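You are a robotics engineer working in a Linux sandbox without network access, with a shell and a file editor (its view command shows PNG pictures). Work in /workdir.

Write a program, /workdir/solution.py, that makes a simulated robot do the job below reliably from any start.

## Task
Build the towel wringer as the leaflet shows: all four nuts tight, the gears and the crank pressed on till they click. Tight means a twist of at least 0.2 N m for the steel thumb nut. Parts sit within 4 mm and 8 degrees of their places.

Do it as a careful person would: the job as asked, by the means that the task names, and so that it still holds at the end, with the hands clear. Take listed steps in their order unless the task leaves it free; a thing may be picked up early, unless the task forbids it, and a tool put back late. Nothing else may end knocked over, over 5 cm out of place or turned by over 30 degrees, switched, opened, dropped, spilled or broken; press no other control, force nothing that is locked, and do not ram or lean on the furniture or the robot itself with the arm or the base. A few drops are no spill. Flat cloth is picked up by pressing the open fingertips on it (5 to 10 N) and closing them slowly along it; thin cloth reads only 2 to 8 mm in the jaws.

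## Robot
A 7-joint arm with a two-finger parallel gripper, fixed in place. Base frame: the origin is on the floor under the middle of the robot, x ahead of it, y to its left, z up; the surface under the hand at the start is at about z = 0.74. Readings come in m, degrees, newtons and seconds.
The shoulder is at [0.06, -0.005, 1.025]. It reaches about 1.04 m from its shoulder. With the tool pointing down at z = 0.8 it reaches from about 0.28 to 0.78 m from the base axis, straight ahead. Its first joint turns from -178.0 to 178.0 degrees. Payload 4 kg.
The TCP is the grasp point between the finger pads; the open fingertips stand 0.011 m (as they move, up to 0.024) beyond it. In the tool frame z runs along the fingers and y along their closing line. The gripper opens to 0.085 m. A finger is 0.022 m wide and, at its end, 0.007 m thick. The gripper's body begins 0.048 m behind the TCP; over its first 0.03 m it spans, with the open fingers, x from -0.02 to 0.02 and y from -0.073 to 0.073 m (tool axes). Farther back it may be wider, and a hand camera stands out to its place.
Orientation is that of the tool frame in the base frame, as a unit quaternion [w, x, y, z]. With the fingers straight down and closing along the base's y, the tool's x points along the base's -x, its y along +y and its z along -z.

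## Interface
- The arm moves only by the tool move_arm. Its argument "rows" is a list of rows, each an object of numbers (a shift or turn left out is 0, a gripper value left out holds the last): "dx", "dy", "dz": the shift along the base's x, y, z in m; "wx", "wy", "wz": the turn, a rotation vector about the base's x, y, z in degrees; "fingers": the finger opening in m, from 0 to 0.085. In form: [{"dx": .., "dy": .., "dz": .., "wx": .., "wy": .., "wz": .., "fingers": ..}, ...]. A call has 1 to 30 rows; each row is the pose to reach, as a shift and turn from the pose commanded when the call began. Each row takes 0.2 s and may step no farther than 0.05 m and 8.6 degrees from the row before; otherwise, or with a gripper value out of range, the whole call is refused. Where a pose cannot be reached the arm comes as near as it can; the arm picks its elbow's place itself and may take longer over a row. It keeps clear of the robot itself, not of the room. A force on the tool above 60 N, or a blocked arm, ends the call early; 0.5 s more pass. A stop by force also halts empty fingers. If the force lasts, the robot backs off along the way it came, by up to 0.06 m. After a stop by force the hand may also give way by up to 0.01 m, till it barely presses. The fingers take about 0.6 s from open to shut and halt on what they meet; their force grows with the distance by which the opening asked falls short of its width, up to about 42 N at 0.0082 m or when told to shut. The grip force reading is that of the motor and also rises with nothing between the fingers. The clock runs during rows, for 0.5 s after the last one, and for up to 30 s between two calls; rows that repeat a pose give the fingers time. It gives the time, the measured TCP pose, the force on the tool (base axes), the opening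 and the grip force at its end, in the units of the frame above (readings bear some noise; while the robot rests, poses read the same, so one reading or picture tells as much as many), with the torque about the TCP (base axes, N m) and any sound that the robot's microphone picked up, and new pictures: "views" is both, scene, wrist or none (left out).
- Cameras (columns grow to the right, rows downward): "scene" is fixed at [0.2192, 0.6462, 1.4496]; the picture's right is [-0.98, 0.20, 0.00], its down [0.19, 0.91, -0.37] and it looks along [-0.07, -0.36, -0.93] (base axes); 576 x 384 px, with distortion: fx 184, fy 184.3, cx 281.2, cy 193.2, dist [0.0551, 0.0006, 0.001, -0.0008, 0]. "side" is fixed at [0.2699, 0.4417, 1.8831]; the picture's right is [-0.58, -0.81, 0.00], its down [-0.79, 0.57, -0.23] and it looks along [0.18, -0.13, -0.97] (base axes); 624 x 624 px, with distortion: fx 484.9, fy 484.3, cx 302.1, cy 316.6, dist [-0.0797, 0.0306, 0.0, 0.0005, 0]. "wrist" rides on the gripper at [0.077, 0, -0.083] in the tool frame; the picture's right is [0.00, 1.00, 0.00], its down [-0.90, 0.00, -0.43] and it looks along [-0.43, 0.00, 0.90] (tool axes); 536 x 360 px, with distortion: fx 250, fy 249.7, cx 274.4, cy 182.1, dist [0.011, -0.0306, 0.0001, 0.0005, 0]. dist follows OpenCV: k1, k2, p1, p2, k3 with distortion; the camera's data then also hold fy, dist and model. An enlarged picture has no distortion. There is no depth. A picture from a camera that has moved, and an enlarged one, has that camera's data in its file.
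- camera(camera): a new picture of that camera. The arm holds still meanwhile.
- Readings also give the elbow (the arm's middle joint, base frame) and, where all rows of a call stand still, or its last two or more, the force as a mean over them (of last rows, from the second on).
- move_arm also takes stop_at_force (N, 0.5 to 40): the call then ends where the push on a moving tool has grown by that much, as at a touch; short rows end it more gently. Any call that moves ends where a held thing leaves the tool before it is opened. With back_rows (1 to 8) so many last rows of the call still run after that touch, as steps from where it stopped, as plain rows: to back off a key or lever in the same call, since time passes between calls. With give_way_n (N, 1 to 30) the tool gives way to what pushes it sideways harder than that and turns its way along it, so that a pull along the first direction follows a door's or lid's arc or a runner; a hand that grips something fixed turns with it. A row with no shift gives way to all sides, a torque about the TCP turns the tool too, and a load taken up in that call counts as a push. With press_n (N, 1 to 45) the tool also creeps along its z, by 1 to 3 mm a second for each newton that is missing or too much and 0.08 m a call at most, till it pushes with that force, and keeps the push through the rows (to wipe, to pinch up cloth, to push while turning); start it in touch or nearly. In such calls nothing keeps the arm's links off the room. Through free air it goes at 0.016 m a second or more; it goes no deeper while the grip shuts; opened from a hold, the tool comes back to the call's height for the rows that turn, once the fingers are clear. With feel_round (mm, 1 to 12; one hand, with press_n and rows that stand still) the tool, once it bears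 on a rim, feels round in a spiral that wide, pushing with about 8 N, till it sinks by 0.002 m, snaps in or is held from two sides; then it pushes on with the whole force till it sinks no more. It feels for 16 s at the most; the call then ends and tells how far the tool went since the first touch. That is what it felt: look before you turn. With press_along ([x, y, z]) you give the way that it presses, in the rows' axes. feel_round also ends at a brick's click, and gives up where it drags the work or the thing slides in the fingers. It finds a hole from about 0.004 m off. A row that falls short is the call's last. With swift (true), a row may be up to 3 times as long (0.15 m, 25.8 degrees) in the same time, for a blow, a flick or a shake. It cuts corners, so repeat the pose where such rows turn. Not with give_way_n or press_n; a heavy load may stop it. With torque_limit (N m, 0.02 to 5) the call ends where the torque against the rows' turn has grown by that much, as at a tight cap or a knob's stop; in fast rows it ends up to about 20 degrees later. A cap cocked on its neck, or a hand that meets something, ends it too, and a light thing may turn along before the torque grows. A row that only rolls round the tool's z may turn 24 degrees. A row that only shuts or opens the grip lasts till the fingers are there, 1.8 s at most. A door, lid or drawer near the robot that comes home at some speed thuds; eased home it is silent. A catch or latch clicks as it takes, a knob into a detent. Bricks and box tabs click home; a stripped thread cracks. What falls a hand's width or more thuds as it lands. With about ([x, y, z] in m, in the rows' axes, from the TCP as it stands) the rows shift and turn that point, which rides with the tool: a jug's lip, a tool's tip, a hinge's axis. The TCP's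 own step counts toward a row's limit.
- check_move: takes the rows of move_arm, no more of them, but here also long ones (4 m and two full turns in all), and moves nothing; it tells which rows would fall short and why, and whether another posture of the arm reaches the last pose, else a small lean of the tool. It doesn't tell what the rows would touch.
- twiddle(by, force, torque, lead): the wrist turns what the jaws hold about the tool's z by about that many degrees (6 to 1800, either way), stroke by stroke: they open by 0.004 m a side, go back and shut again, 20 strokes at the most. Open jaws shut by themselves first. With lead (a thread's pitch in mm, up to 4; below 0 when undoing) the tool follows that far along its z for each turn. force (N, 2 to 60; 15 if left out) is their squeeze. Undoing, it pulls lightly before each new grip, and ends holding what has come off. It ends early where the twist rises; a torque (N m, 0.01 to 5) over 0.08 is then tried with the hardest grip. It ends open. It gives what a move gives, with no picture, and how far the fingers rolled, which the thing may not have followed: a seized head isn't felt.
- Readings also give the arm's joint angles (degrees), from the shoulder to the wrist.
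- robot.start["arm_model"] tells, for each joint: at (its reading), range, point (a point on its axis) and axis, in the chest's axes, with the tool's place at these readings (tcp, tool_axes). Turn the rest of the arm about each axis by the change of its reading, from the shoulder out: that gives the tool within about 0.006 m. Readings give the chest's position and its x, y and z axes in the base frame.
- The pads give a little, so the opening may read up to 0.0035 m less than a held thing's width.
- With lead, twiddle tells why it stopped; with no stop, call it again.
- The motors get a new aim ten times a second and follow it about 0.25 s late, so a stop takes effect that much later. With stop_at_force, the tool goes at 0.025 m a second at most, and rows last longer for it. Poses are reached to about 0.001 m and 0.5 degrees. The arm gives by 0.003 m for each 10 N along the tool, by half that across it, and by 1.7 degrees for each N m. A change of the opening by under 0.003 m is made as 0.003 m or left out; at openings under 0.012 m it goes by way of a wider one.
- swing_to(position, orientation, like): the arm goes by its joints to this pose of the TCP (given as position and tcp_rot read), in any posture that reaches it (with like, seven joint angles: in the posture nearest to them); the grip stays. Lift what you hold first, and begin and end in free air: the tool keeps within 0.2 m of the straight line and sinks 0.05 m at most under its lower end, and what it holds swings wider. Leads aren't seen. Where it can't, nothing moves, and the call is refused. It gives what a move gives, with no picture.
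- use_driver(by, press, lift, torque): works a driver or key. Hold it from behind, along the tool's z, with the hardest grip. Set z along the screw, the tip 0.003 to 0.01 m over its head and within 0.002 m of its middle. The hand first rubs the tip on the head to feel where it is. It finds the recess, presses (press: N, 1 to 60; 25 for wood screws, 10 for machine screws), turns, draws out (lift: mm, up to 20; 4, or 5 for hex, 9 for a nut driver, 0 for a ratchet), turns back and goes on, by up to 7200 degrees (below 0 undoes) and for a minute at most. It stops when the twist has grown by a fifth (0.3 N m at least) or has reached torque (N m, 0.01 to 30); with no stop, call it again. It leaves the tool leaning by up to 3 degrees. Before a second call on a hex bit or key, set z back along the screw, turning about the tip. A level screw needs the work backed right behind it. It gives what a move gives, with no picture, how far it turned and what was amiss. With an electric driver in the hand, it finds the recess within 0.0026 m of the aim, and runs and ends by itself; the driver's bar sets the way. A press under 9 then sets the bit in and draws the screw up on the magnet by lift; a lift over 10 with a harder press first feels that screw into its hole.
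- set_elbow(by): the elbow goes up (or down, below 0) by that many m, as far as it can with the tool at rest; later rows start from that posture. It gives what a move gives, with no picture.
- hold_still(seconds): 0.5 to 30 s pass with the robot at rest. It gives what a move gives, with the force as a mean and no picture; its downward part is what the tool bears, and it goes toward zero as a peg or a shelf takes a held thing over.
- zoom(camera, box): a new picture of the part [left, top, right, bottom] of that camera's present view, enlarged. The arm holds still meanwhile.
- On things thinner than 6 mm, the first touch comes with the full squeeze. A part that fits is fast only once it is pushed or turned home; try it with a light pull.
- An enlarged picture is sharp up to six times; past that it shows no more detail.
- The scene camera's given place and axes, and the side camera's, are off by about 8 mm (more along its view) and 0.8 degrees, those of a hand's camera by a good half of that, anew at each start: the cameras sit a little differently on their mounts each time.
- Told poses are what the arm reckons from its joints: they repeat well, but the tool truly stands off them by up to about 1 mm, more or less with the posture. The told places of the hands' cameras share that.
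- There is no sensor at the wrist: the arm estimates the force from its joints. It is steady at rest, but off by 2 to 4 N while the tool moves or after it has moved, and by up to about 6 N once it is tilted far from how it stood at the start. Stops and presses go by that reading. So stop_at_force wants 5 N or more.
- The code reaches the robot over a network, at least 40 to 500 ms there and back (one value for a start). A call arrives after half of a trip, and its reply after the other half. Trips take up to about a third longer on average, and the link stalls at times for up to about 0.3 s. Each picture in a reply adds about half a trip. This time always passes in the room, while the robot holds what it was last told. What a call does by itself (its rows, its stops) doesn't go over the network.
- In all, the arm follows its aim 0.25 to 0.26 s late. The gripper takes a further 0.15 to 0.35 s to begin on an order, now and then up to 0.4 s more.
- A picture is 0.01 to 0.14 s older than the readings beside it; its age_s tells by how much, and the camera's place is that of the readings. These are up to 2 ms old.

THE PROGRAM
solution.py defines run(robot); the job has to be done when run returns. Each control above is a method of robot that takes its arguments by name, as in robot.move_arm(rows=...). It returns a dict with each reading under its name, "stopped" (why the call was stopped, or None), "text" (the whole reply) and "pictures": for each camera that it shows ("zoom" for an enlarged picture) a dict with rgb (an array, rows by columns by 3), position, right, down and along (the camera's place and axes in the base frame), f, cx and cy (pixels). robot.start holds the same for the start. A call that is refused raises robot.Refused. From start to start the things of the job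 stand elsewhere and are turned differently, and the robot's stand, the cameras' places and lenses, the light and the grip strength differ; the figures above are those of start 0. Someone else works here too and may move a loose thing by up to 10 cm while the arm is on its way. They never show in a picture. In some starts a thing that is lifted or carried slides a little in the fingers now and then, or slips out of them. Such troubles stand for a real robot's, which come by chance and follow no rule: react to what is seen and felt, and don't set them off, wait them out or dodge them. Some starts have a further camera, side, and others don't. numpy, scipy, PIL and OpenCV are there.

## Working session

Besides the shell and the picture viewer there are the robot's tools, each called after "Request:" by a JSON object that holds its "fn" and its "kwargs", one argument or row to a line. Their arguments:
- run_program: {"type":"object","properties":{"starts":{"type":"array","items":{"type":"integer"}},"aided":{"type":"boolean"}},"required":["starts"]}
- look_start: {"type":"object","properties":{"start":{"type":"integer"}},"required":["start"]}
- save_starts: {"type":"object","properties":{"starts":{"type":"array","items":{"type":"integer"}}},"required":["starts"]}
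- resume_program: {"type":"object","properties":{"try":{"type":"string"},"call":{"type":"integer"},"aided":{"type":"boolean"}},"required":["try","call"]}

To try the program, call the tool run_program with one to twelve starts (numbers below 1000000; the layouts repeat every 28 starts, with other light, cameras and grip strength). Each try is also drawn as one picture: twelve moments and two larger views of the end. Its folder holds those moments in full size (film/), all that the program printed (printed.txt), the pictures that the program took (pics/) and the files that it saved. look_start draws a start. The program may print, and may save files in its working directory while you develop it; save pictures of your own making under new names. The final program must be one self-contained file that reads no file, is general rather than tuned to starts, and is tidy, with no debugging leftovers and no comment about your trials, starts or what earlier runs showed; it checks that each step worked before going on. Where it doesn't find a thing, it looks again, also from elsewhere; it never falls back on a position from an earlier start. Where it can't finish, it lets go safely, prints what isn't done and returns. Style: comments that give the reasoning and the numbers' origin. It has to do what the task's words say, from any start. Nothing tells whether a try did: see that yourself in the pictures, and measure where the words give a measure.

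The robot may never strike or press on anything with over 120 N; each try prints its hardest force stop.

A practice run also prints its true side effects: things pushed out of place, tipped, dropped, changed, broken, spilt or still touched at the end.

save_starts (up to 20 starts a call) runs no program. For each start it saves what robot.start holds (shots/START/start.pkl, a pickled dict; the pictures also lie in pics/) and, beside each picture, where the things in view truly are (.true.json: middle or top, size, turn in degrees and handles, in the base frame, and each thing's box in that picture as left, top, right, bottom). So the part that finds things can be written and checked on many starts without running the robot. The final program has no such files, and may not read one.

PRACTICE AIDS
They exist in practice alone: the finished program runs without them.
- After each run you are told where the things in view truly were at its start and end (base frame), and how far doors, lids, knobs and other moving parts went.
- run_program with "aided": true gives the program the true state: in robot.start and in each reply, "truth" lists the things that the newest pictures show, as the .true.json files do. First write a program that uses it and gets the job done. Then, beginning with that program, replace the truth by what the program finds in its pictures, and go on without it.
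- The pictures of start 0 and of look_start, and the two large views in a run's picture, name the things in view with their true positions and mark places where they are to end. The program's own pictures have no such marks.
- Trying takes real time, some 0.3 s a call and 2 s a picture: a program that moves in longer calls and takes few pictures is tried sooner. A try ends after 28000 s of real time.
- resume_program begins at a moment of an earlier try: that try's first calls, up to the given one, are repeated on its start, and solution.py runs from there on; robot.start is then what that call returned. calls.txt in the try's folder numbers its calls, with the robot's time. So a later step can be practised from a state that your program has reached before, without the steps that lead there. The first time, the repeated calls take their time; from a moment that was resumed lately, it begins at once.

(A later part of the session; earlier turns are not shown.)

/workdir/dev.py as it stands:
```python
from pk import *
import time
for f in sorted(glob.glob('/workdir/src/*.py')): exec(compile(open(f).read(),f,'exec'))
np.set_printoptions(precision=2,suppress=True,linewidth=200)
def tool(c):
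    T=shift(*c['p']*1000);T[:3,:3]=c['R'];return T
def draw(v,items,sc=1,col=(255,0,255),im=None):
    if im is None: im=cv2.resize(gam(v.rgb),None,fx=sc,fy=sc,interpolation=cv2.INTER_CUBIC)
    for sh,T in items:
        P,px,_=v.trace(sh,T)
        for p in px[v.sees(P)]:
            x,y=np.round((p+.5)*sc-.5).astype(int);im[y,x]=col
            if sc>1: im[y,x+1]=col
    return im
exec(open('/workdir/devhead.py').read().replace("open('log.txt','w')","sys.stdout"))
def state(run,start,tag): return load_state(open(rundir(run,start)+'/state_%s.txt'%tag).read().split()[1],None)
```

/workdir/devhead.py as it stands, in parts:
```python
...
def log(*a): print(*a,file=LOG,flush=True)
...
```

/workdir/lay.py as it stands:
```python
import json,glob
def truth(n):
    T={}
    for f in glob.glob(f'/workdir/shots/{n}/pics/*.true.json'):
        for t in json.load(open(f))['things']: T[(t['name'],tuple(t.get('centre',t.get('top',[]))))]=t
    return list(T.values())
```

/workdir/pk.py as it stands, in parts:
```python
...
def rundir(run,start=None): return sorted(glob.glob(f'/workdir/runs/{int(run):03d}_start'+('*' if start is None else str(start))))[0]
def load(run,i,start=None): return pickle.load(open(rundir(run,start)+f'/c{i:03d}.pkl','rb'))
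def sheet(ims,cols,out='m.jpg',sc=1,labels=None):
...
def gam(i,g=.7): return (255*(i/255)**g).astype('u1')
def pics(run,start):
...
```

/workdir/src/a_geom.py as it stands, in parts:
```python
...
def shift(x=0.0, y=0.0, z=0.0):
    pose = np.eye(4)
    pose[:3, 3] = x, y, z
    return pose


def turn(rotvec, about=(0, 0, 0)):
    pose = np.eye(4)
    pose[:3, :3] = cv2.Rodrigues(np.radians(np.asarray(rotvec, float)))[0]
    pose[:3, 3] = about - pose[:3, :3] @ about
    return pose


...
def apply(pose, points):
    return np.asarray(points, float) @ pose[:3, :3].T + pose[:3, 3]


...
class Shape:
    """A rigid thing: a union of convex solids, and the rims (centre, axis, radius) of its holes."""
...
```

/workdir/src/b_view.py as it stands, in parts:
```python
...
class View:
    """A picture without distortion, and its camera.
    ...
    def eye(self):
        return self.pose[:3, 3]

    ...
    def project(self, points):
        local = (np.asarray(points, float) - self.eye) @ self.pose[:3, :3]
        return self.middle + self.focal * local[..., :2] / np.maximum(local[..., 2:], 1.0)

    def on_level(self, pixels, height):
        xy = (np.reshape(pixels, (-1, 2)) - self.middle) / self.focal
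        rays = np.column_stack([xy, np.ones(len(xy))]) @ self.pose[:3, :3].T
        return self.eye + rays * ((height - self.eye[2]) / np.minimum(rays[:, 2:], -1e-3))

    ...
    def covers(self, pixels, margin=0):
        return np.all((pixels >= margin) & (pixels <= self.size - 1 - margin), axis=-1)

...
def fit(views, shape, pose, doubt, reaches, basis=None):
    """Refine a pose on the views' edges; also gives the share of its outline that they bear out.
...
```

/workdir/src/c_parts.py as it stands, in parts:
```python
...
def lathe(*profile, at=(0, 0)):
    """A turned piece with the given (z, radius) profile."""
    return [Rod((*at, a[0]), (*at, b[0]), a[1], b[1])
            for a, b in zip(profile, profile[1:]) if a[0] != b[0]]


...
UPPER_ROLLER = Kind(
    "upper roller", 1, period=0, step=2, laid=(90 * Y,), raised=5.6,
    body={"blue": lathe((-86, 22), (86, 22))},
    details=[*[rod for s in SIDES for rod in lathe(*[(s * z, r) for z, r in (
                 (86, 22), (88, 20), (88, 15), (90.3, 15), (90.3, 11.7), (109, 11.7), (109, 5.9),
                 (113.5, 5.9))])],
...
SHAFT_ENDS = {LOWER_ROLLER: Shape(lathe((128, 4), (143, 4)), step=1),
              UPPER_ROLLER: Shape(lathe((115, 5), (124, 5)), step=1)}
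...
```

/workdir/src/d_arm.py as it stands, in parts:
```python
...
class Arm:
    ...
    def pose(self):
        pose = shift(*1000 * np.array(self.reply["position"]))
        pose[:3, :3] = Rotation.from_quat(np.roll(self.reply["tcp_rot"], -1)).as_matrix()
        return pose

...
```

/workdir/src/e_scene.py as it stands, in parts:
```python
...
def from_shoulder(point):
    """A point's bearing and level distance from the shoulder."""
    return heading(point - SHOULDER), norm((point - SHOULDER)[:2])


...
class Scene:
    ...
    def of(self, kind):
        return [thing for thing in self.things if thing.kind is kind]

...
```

```bash
cd /workdir && sed -n '50,184p' runs/026_start5/log.txt | grep -E "candidate|close_up|ends|REFUS" | cut -c1-150; grep -B1 -A1 REFUSED runs/026_start2/log.txt | cut -c1-220
```

```text
candidate leaflet 0.43 [503.04 722.54 869.73]
candidate leaflet 0.40 [498.36 727.65 869.73]
candidate leaflet 0.36 [-211.96  982.15  869.73]
candidate leaflet 0.26 [542.91 832.72 869.73]
candidate leaflet 0.25 [554.29 765.1  869.73]
candidate leaflet 0.25 [526.78 743.64 869.73]
candidate leaflet 0.24 [503.25 708.25 869.73]
candidate leaflet 0.21 [526.14 830.05 869.73]
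candidate bridge 0.67 [642.4 313.8 762.7]
close_up bridge [642.27 313.44 758.7 ] [-0.13 -0.36 -0.  ] [0.   0.   0.01] 0.76 0.95
candidate upper roller 0.59 [ 77.74 593.39 768.3 ]
close_up upper roller [ 81.52 589.11 768.3 ] [-0.01 -0.29 -0.  ] [-0.   -0.   -0.28] 0.57 0.98
ends [0.11 0.47]
candidate lower roller 0.45 [ 12.43 545.35 768.3 ]
close_up lower roller [ 23.13 534.84 768.3 ] [ 0.37  0.37 -0.  ] [-0.  -0.  -0.2] 0.54 0.88
ends [0.  0.5]
candidate feed board 0.77 [189.9  719.37 762.7 ]
close_up feed board [190.14 718.68 758.7 ] [ 0.24 -0.69 -0.  ] [ 0.   -0.   -0.05] 0.71 1.00
candidate feed board 0.74 [253.71 760.43 762.7 ]
close_up feed board [253.85 760.05 758.7 ] [ 0.14 -0.38 -0.  ] [-0.   -0.    0.19] 0.81 1.00
candidate crank 0.56 [608.64 120.89 751.7 ]
close_up crank [575.03 142.15 750.42] [ 0.59 -1.02 -1.28] [-5.6   1.33  0.15] 0.63 0.93
candidate gear 0.60 [611.72 -33.38 745.7 ]
close_up gear [612.05 -33.09 740.7 ] [ 0.33  0.29 -0.  ] [ 0. -0.  0.] 0.49 0.98
candidate gear 0.57 [685.53  50.11 745.7 ]
close_up gear [686.62  50.2  740.7 ] [ 1.09  0.09 -0.  ] [ 0.  0. -0.] 0.48 1.00
candidate bearing block 0.58 [748.99 158.22 753.7 ]
close_up bearing block [748.66 157.92 740.7 ] [-0.33 -0.3  -0.  ] [ 0.   -0.    0.25] 0.78 0.95
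candidate bearing block 0.56 [545.87 233.45 753.7 ]
close_up bearing block [545.91 233.2  740.7 ] [ 0.05 -0.24 -0.  ] [-0.    0.   -0.46] 0.61 0.86
candidate spring 0.55 [746.32  93.72 753.7 ]
close_up spring [745.3   93.41 740.7 ] [-1.01 -0.31 -0.  ] [-0. -0. -0.] 0.67 0.88
candidate spring 0.53 [572.42 197.55 753.7 ]
close_up spring [571.83 197.22 740.7 ] [-0.59 -0.32 -0.  ] [ 0.  0. -0.] 0.74 0.69
candidate drip pan 0.53 [247.3  300.89 751.2 ]
close_up drip pan [246.66 299.44 740.7 ] [-0.64 -1.44  0.  ] [ 0.   -0.   -0.28] 0.47 1.00
candidate pressure saddle 0.46 [395.52 158.37 752.7 ]
close_up pressure saddle [396.46 158.05 740.7 ] [ 0.94 -0.33  0.  ] [ 0.   -0.    1.77] 0.64 0.81
candidate pressure saddle 0.46 [469.18 167.43 752.7 ]
close_up pressure saddle [469.61 167.47 740.7 ] [0.42 0.04 0.  ] [ 0.   -0.   -0.12] 0.67 0.96
candidate thumb nut 0.62 [515.81   1.12 748.2 ]
close_up thumb nut [516.39   1.22 740.7 ] [ 0.59  0.11 -0.  ] [ 0. -0. -0.] 0.73 1.00
candidate thumb nut 0.62 [438.33 220.3  748.2 ]
close_up thumb nut [438.84 220.39 740.7 ] [ 0.51  0.09 -0.  ] [ 0. -0.  0.] 0.75 1.00
candidate thumb nut 0.59 [485.6  293.28 748.2 ]
close_up thumb nut [486.26 293.42 740.7 ] [ 0.67  0.14 -0.  ] [ 0. -0.  0.] 0.68 1.00
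candidate thumb nut 0.40 [-57.14 201.31 748.2 ]
close_up thumb nut [-58.16 202.61 740.7 ] [-1.02  1.29 -0.  ] [-0.  0.  0.] 0.22 1.00
candidate thumb nut 0.40 [-56.89 201.28 748.2 ]
close_up thumb nut [-57.97 202.62 740.7 ] [-1.08  1.34 -0.  ] [-0.  0.  0.] 0.22 1.00
candidate thumb nut 0.31 [-81.   201.45 748.2 ]
close_up thumb nut [-77.39 202.39 740.7 ] [ 3.61  0.93 -0.  ] [ 0.  0. -0.] 0.25 0.00
candidate thumb nut 0.21 [-81.13 201.73 748.2 ]
close_up thumb nut [-77.33 202.35 740.7 ] [3.79 0.62 0.  ] [ 0. -0. -0.] 0.25 0.00
candidate thumb nut 0.18 [-33.33 184.53 748.2 ]
close_up thumb nut [-31.54 185.74 740.7 ] [ 1.79  1.21 -0.  ] [-0.  0. -0.] 0.19 0.95
candidate thumb nut 0.17 [-17.96 185.43 748.2 ]
close_up thumb nut [-20.33 186.02 740.7 ] [-2.37  0.59  0.  ] [-0.  0. -0.] 0.27 0.73
  #99 swing_to {'like': [104.88, 12.13, 0.0, 97.22, -0.0, 38.76, 0.0]} REFUSED it found no way there; nothing moved
  #102 swing_to {'like': [120.88, -0.5, 0.0, 102.44, -0.0, 63.58, 0.0]} REFUSED it found no way there; nothing moved
candidate thumb nut 0.37 [-57.54 201.89 748.2 ]
  #119 swing_to {'like': [120.85, -0.39, 0.0, 102.32, 0.07, 63.75, 0.05]} REFUSED it found no way there; nothing moved
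frame 0.3597963
  #9 swing_to {'like': [107.81, 10.6, 0.0, 111.03, 60.39, 52.16, -48.0]} REFUSED it found no way there; nothing moved
  #10 move_arm {'rows': 8} t 18.8 [ 127.1  486.  1071.1] F [1.2, -0.3, 2.6] w 85.2 0.2 q [75, 14, -40, 110, 68, 61, -54]  
--
  #39 camera pic 23
  #40 swing_to {'like': [110.45, 2.54, 0.0, 101.42, 0.0, 57.11, -0.0]} REFUSED it found no way there; nothing moved
  #41 move_arm {'rows': 18} t 64.0 [ -87.5  396.7 1076.3] F [0.3, 0.0, 2.5] w 85.2 0.0 q [49, 10, -70, 100, 14, 58, -12]  
  #42 camera pic 24
  #43 swing_to {'like': [98.45, 16.46, 0.0, 94.74, 0.0, 31.83, -0.0]} REFUSED it found no way there; nothing moved
  #44 move_arm {'rows': 30} t 70.9 [ -27.7  591.5 1067.9] F [-1.3, -1.2, 1.4] w 85.2 0.1 q [65, 23, -48, 93, 35, 37, -28]  
```

View /workdir/runs/026_start5/film.png

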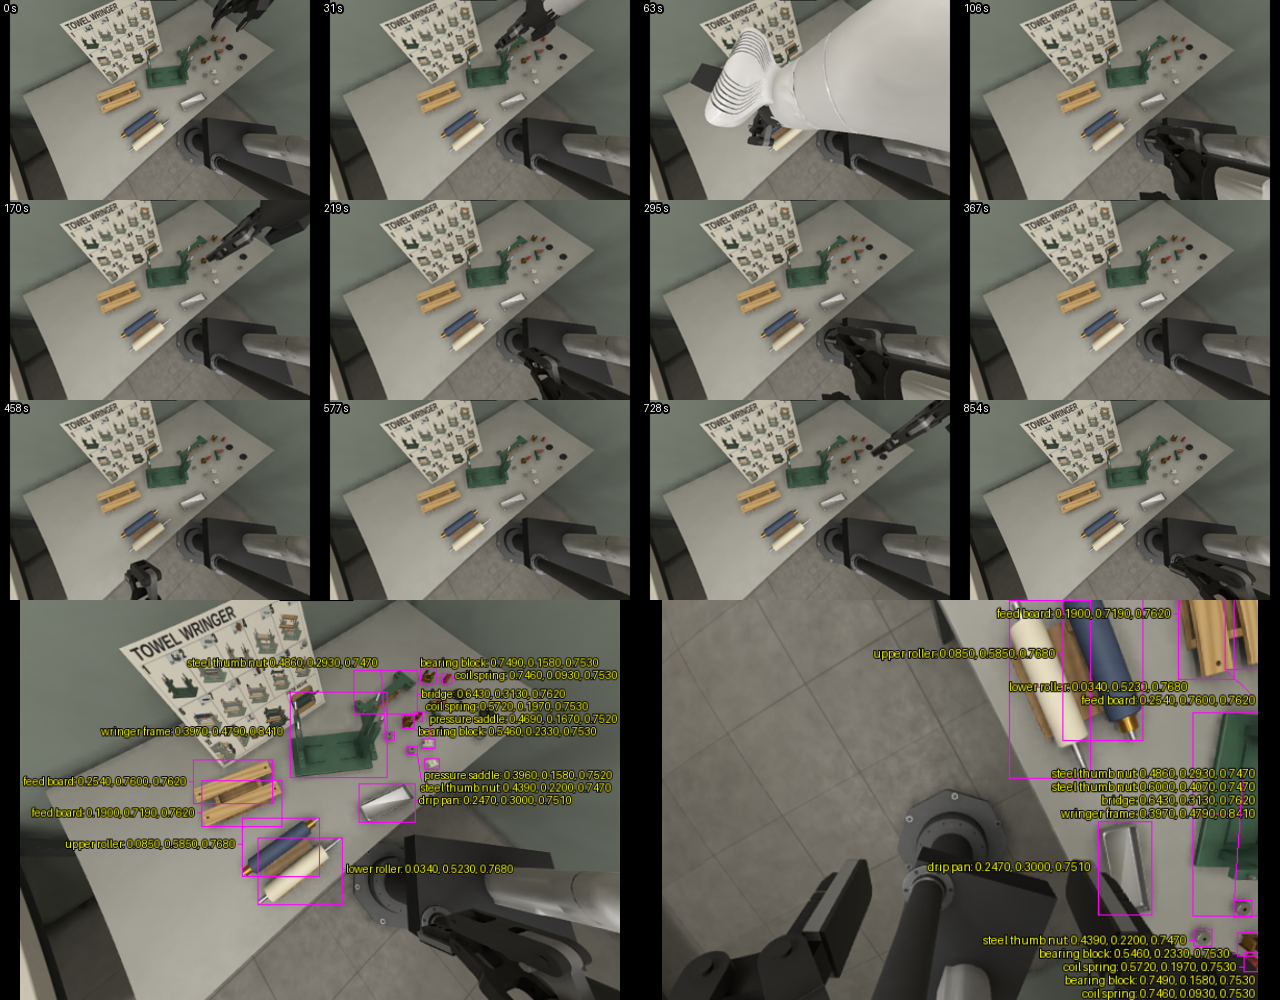

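```bash
cd /workdir && cat > t.py <<'E'
from dev import *
from lay import truth
for n in range(40):
    d=pickle.load(open(f'shots/{n}/start.pkl','rb'))
    T=truth(n);b=[from_shoulder(np.array(t['centre'])*1e3)[0] for t in T]
    f=[from_shoulder(np.array(t['centre'])*1e3)[0] for t in T if 'frame' in t['name']][0]
    c=np.array(d['pictures']['scene']['position'])*1e3
    print(n,c.round(),np.round(from_shoulder(c)),'frame %.0f  parts %.0f..%.0f'%(f,min(b),max(b)),np.round(d['chest position'],3))
P=pics(26,5)
I=[i for i in range(69) if P[i]['name']=='camera'][3:]
sheet([gam(P[i]['rgb']) for i in I[:20]],4,sc=.8,labels=I)
E
python t.py
```

```text
0 [ 219.  646. 1450.] [ 76. 666.] frame 31  parts -29..61 [-0.   -0.    1.02]
1 [ 227.  498. 1292.] [ 71. 525.] frame 18  parts -23..51 [0.   0.   1.02]
2 [ 398.  648. 1449.] [ 62. 731.] frame 67  parts 16..96 [ 0.   -0.    1.02]
3 [ 218.  641. 1454.] [ 76. 660.] frame -22  parts -69..10 [-0.   -0.    1.02]
4 [ 225.  644. 1452.] [ 76. 665.] frame -24  parts -71..8 [-0.   -0.    1.02]
5 [  53.  500. 1289.] [ 91. 500.] frame 55  parts 8..93 [ 0.   -0.    1.02]
6 [  51.  646. 1450.] [ 91. 646.] frame 60  parts 14..92 [0.   0.   1.02]
7 [  58.  646. 1294.] [ 90. 646.] frame 18  parts -47..53 [-0.    0.    1.02]
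8 [  59.  649. 1294.] [ 90. 649.] frame 24  parts -31..60 [ 0.   -0.    1.02]
9 [ 223.  647. 1450.] [ 76. 667.] frame 56  parts -3..94 [-0.    0.    1.02]
10 [  56.  498. 1451.] [ 90. 498.] frame 28  parts -43..57 [ 0.   -0.    1.02]
11 [ 221.  644. 1451.] [ 76. 663.] frame 23  parts -39..52 [-0.   -0.    1.02]
12 [ 221.  648. 1449.] [ 76. 668.] frame 63  parts 16..94 [-0.    0.    1.02]
13 [ 224.  647. 1450.] [ 76. 668.] frame 52  parts 8..86 [ 0.   -0.    1.02]
14 [  57.  497. 1452.] [ 90. 497.] frame 24  parts -50..55 [-0.   -0.    1.02]
15 [ 398.  646. 1450.] [ 62. 730.] frame 56  parts 8..91 [ 0.   -0.    1.02]
16 [ 223.  496. 1450.] [ 72. 522.] frame 26  parts -39..59 [0.   0.   1.02]
17 [ 228. -497. 1453.] [-71. 525.] frame 10  parts -51..52 [-0.    0.    1.02]
18 [ 404.  497. 1290.] [ 55. 605.] frame 19  parts -37..52 [ 0.   -0.    1.02]
19 [  57. -496. 1452.] [-90. 497.] frame 18  parts -47..54 [ 0.   -0.    1.02]
20 [ 402.  501. 1449.] [ 56. 607.] frame 61  parts 5..94 [0.   0.   1.02]
21 [  52.  501. 1289.] [ 91. 501.] frame 59  parts 5..94 [-0.   -0.    1.02]
22 [  58.  647. 1453.] [ 90. 647.] frame 23  parts -33..53 [-0.   -0.    1.02]
23 [  56.  498. 1451.] [ 90. 498.] frame 14  parts -46..51 [-0.   -0.    1.02]
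24 [ 399.  645. 1450.] [ 62. 729.] frame 22  parts -35..59 [-0.    0.    1.02]
25 [  58.  500. 1292.] [ 90. 500.] frame 20  parts -25..59 [ 0.   -0.    1.02]
26 [ 226. -495. 1292.] [-71. 522.] frame 12  parts -57..53 [0.   0.   1.02]
27 [ 401.  645. 1290.] [ 62. 730.] frame 23  parts -49..61 [-0.   -0.    1.02]
28 [ 402.  647. 1290.] [ 62. 731.] frame 31  parts -29..61 [-0.   -0.    1.02]
29 [  54. -493. 1293.] [-91. 493.] frame 18  parts -23..51 [0.   0.   1.02]
30 [ 401.  648. 1449.] [ 62. 732.] frame 67  parts 16..96 [0.   0.   1.02]
31 [ 221.  493. 1451.] [ 72. 519.] frame -22  parts -69..10 [ 0.   -0.    1.02]
32 [ 227.  496. 1452.] [ 71. 524.] frame -24  parts -71..8 [0.   0.   1.02]
33 [ 401.  646. 1450.] [ 62. 731.] frame 55  parts 8..93 [0.   0.   1.02]
34 [  52.  646. 1450.] [ 91. 647.] frame 60  parts 14..92 [-0.    0.    1.02]
35 [  56. -494. 1294.] [-90. 494.] frame 18  parts -47..53 [-0.   -0.    1.02]
36 [ 398.  498. 1449.] [ 56. 602.] frame 24  parts -31..60 [-0.    0.    1.02]
37 [ 398.  498. 1449.] [ 56. 601.] frame 56  parts -3..94 [-0.   -0.    1.02]
38 [  57.  497. 1452.] [ 90. 497.] frame 28  parts -43..57 [ 0.   -0.    1.02]
39 [ 400. -493. 1452.] [-55. 598.] frame 23  parts -39..52 [0.   0.   1.02]
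```

View /workdir/m.jpg

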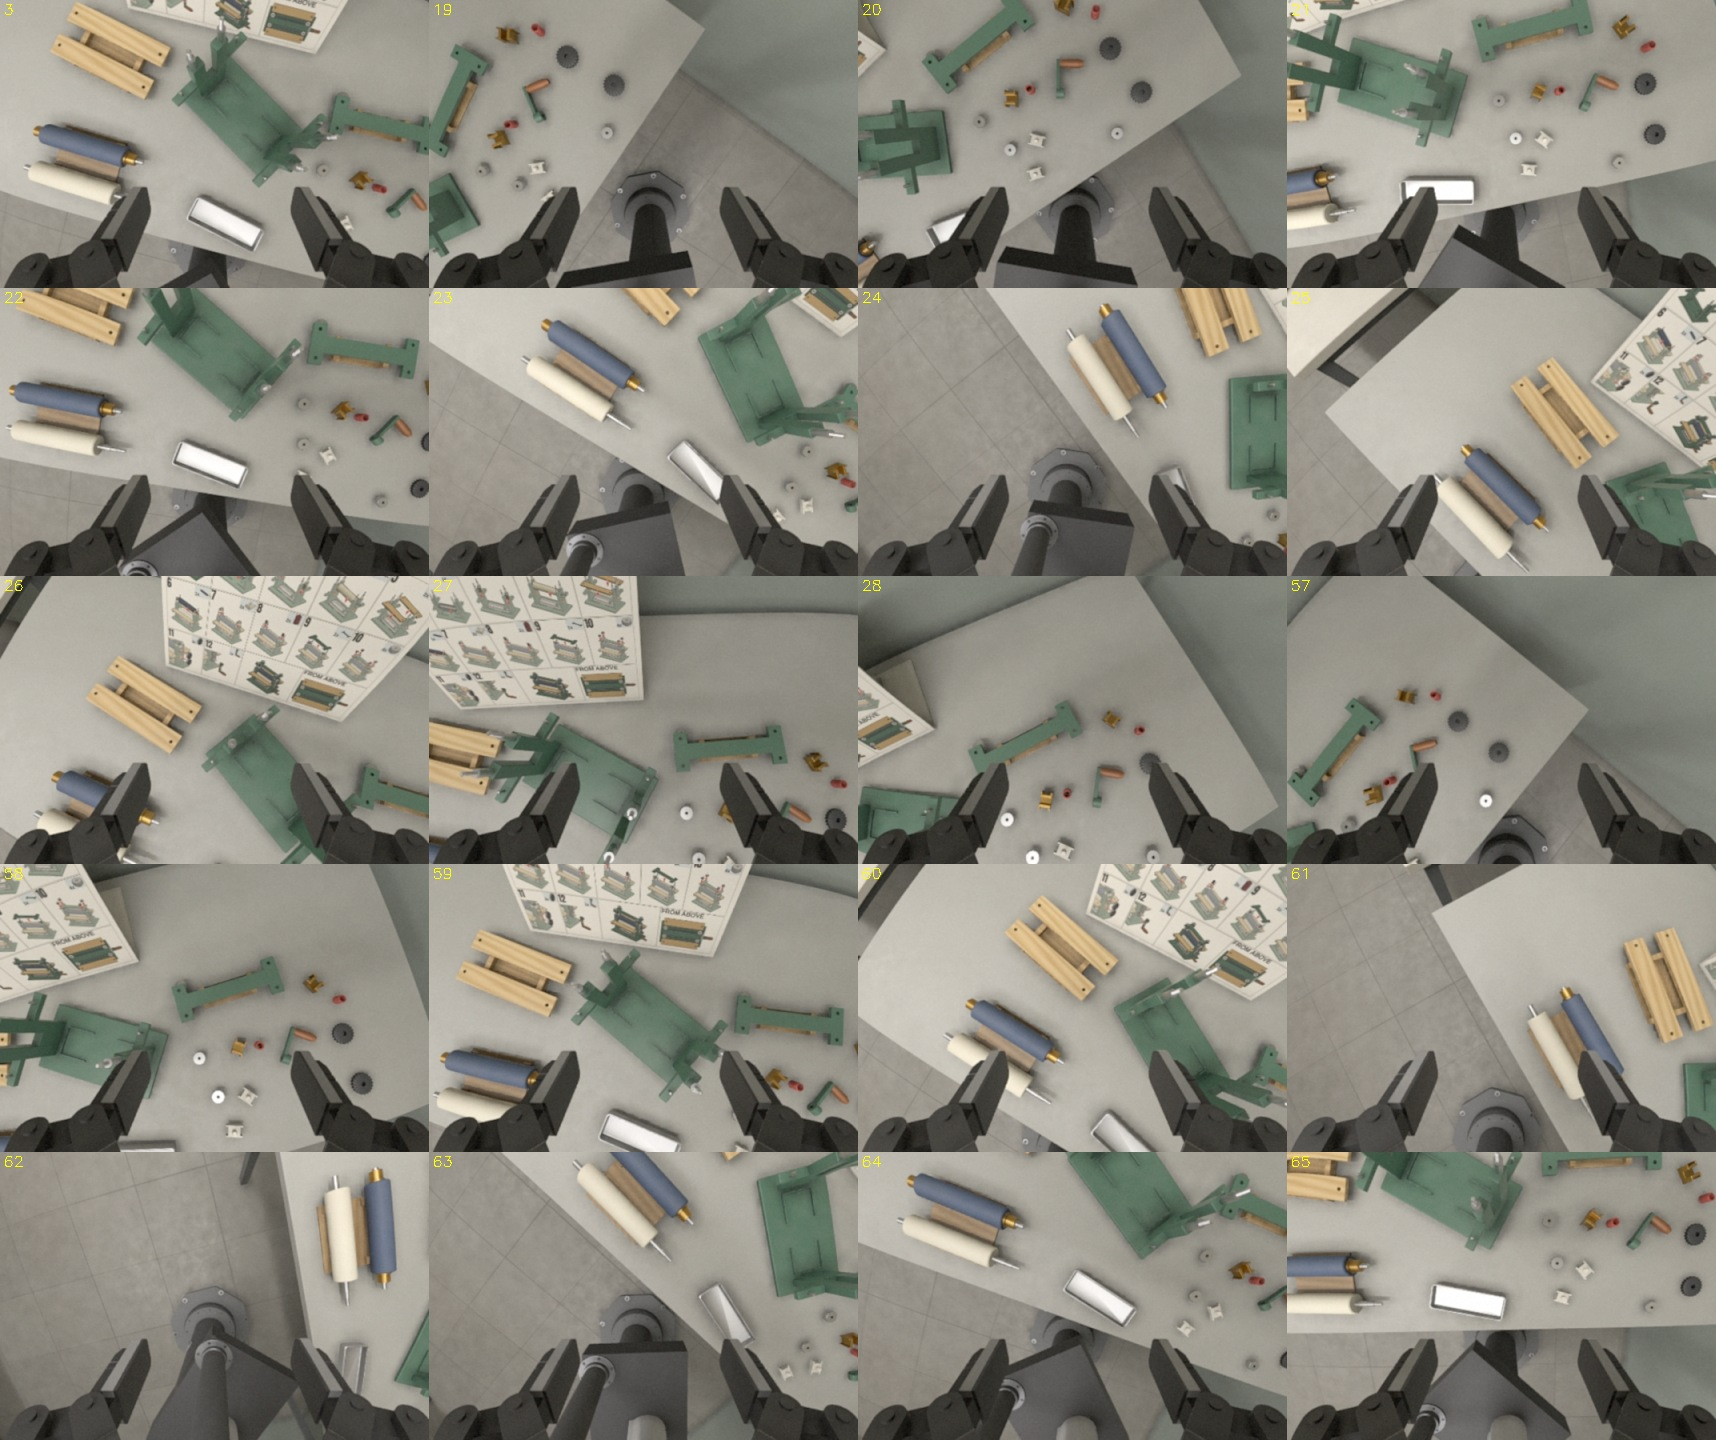

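```bash
cd /workdir && cat > t.py <<'E'
from dev import *
ims=[];L=[]
for n in range(40):
    d=pickle.load(open(f'shots/{n}/start.pkl','rb'))
    if 'side' in d['pictures']:
        p=d['pictures']['side'];v=View(p,np.eye(4),np.ones(3));c=np.array(d['pictures']['scene']['position'])*1e3
        if v.covers(v.project(np.array([0,c[1]/3,1300])),10) and v.covers(v.project(c),0):
            im=gam(v.rgb).copy();cv2.circle(im,tuple(v.project(c).astype(int).tolist()),6,(255,0,0),1);ims.append(im);L.append('%d %s'%(n,v.eye.round()))
print(L)
sheet(ims[:6],3,labels=L,sc=.8)
E
python t.py
```

```text
['1 [ 130. -111. 2233.]', '5 [ 363.  146. 2258.]', '9 [ -30.  353. 1878.]', '12 [ 328.  -29. 2208.]', '16 [ 344.  319. 1952.]', '20 [ 267.   42. 1853.]', '21 [ 165. -125. 2144.]', '27 [ 216.   43. 1932.]', '33 [ 194.  207. 1904.]', '34 [ 283.  309. 1905.]']
```

View /workdir/m.jpg

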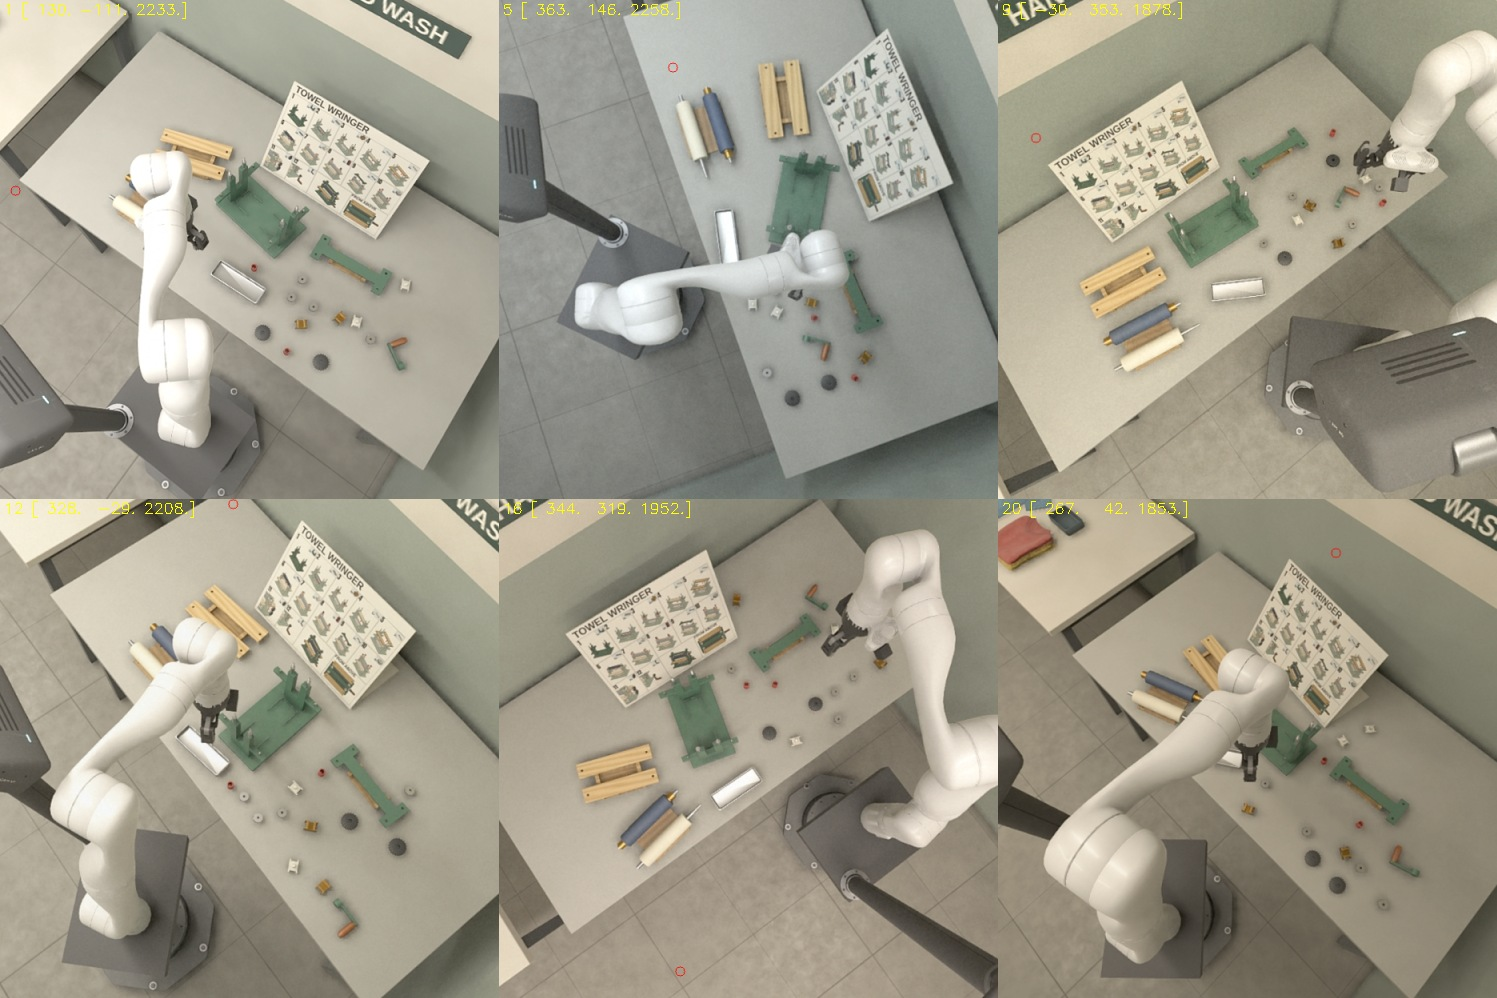

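```bash
cd /workdir && cat > t.py <<'E'
from dev import *
from lay import truth
for n,px in ((5,(141,291)),(16,(442,482)),(1,(149,525))):
    d=pickle.load(open(f'shots/{n}/start.pkl','rb'));v=View(d['pictures']['side'],np.eye(4),np.ones(3));print(v.on_level(px,745))
ims=[]
for n in range(28):
    d=pickle.load(open(f'shots/{n}/start.pkl','rb'));v=View(d['pictures']['scene'],np.eye(4),np.ones(3))
    T=truth(n);f=[from_shoulder(np.array(t['centre'])*1e3)[0] for t in T if 'frame' in t['name']][0]
    u,w=np.meshgrid(np.arange(340),np.arange(220));B=shift(60)@turn(f*Z)
    pts=apply(B,np.stack([(190-w)*6.,(170-u)*6.,740+0.*u],-1).reshape(-1,3))
    im=cv2.remap(gam(v.rgb),v.project(pts).reshape(220,340,2).astype('f4'),None,cv2.INTER_LINEAR)
    for r in (500,700,900): cv2.circle(im,(170,190),r//6,(255,0,0),1)
    ims.append(im)
sheet(ims,5,labels=range(28))
E
python t.py
```

```text
[[-63.17 174.13 745.  ]]
[[-48.48 194.32 745.  ]]
[[-51.9  161.16 745.  ]]
```

View /workdir/m.jpg

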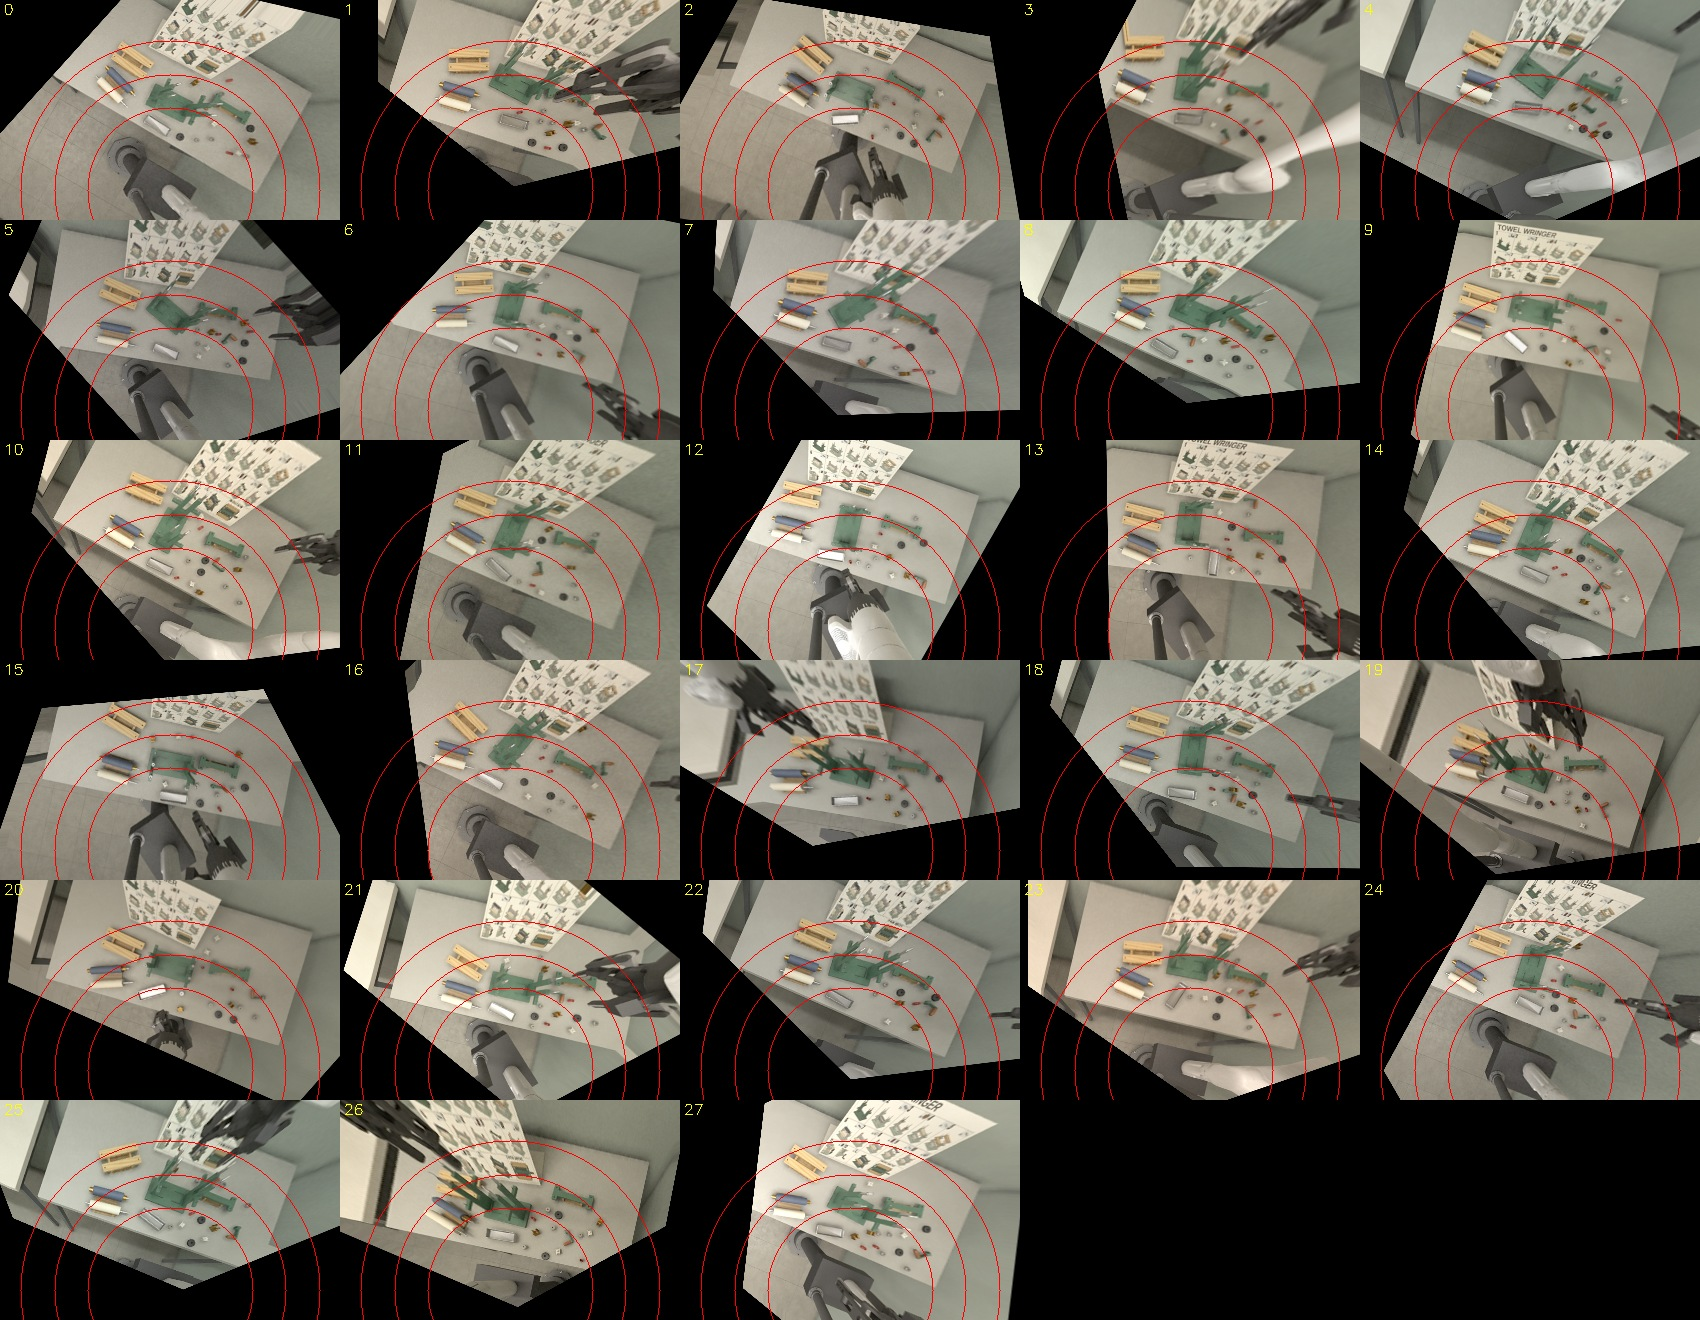

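```bash
cd /workdir && grep -B2 "^ends" runs/026_start[0-4]/log.txt | grep -v "^--" | sed 's/.*log.txt.//' | paste - - - ; cat > t.py <<'E'
from dev import *
import re
ims=[];lab=[]
for n in range(5):
    P=pics(26,n);L=open(rundir(26,n)+'/log.txt').read().split('\n');k=[i for i,l in enumerate(L) if l.startswith('ends')][0]
    w=state(26,n,'survey');t=w.scene.of(UPPER_ROLLER)[0]
    for l in L[k-2:k]:
        v=View(P[int(l.split()[-1])],w.mount,w.white)
        try: ims.append(draw(v,[(SHAFT_ENDS[UPPER_ROLLER],t.pose),(SHAFT_ENDS[UPPER_ROLLER],t.pose@turn(180*X))]))
        except Exception: ims.append(gam(v.rgb))
        lab.append(L[k])
sheet(ims,4,labels=lab,sc=.8)
E
python t.py
```

```text
  #52 zoom pic 31	  #53 zoom pic 32	ends [0.18 0.45]
  #55 zoom pic 34	  #56 zoom pic 35	ends [0.   0.48]
  #53 zoom pic 31	  #54 zoom pic 32	ends [0.24 0.33]
  #56 zoom pic 34	  #57 zoom pic 35	ends [0.24 0.34]
  #59 zoom pic 37	  #60 zoom pic 38	ends [0.   0.15]
  #66 zoom pic 42	  #67 zoom pic 43	ends [0.   0.58]
  #55 zoom pic 31	  #56 zoom pic 32	ends [0.18 0.55]
  #59 zoom pic 34	  #60 zoom pic 35	ends [0.   0.58]
  #53 zoom pic 31	  #54 zoom pic 32	ends [0.25 0.46]
  #56 zoom pic 34	  #57 zoom pic 35	ends [0.   0.55]
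  #52 zoom pic 31	  #53 zoom pic 32	ends [0.25 0.37]
  #55 zoom pic 34	  #56 zoom pic 35	ends [0.25 0.38]
  #58 zoom pic 37	  #59 zoom pic 38	ends [0.   0.15]
  #62 zoom pic 41	  #63 zoom pic 42	ends [0.   0.51]
```

View /workdir/m.jpg

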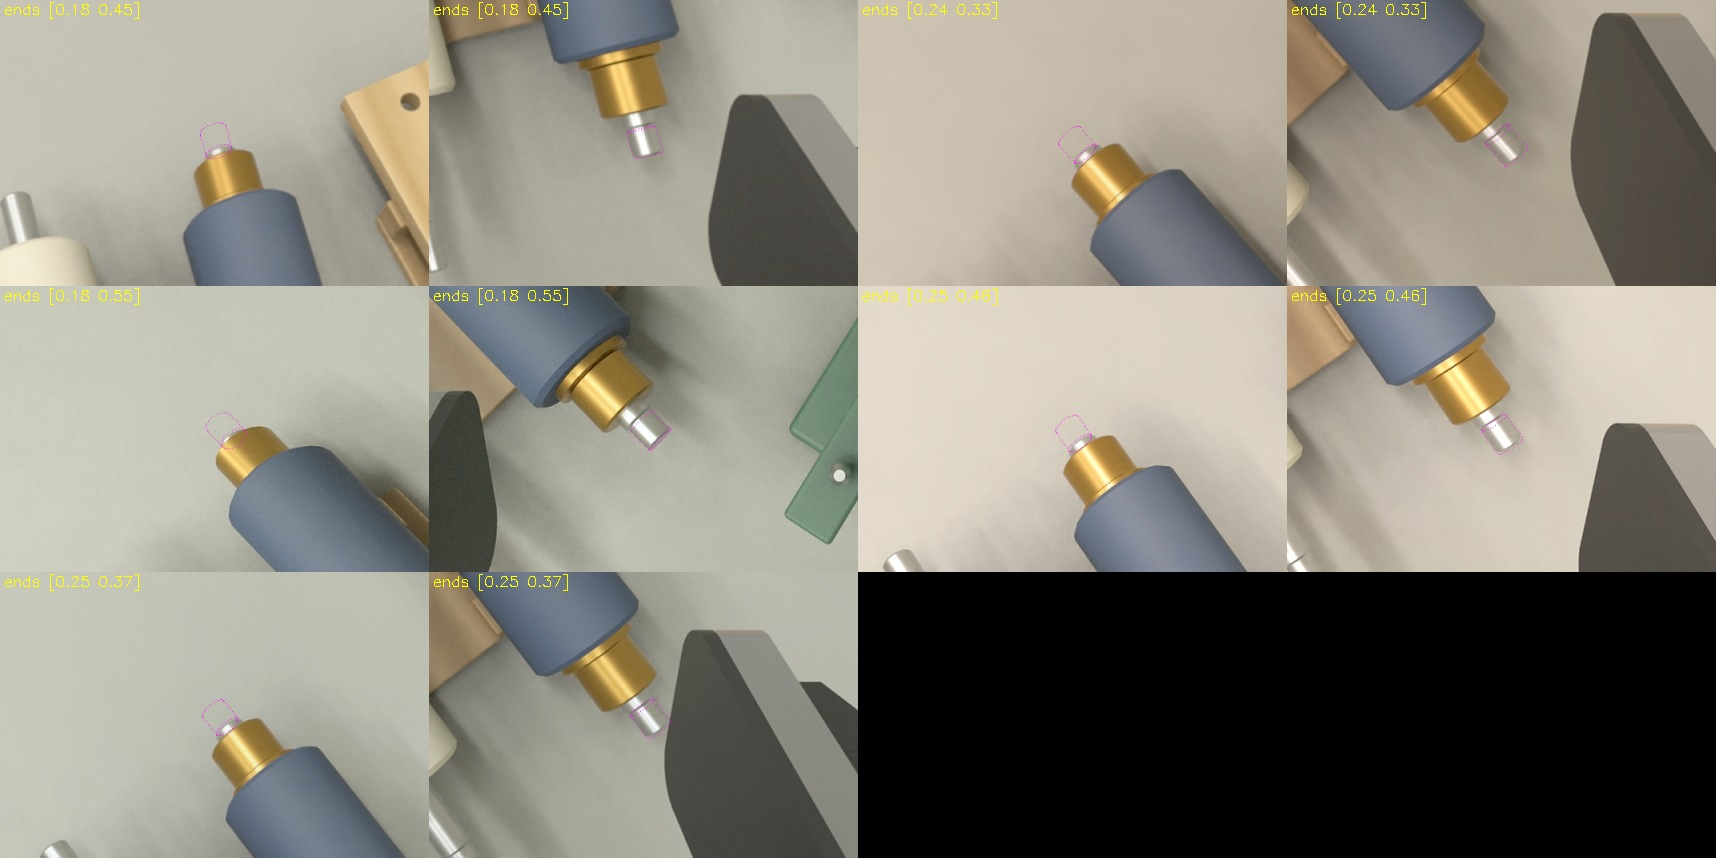

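```bash
cd /workdir && cat > t.py <<'E'
from dev import *
for n in range(5):
    P=pics(26,n);L=open(rundir(26,n)+'/log.txt').read().split('\n');k=[i for i,l in enumerate(L) if l.startswith('ends')][0]
    w=state(26,n,'survey');t=w.scene.of(UPPER_ROLLER)[0]
    V=[View(P[int(l.split()[-1])],w.mount,w.white) for l in L[k-2:k]]
    for end in (Shape(lathe((120,5),(124,5)),step=1),Shape(lathe((119,4.7),(124,4.7)),step=.5)):
      for d,r in (([.3]*6,(1,)),([1,1,.01,.01,.01,.01],(2,1))):
        print(np.array([fit([v],end,way,d,r)[1] for v,way in zip(V,(t.pose@turn(180*X),t.pose))]),end=' ')
    print()
E
python t.py
```

```text
[0.01 0.23] [0.07 0.24] [0.05 0.24] [0.08 0.26] 
[0.02 0.3 ] [0.02 0.35] [0.01 0.32] [0.11 0.39] 
[0.07 0.4 ] [0.08 0.41] [0.09 0.43] [0.09 0.41] 
[0.01 0.28] [0.04 0.33] [0.01 0.32] [0.09 0.36] 
[0.01 0.31] [0.01 0.32] [0.01 0.32] [0.1  0.33] 
```

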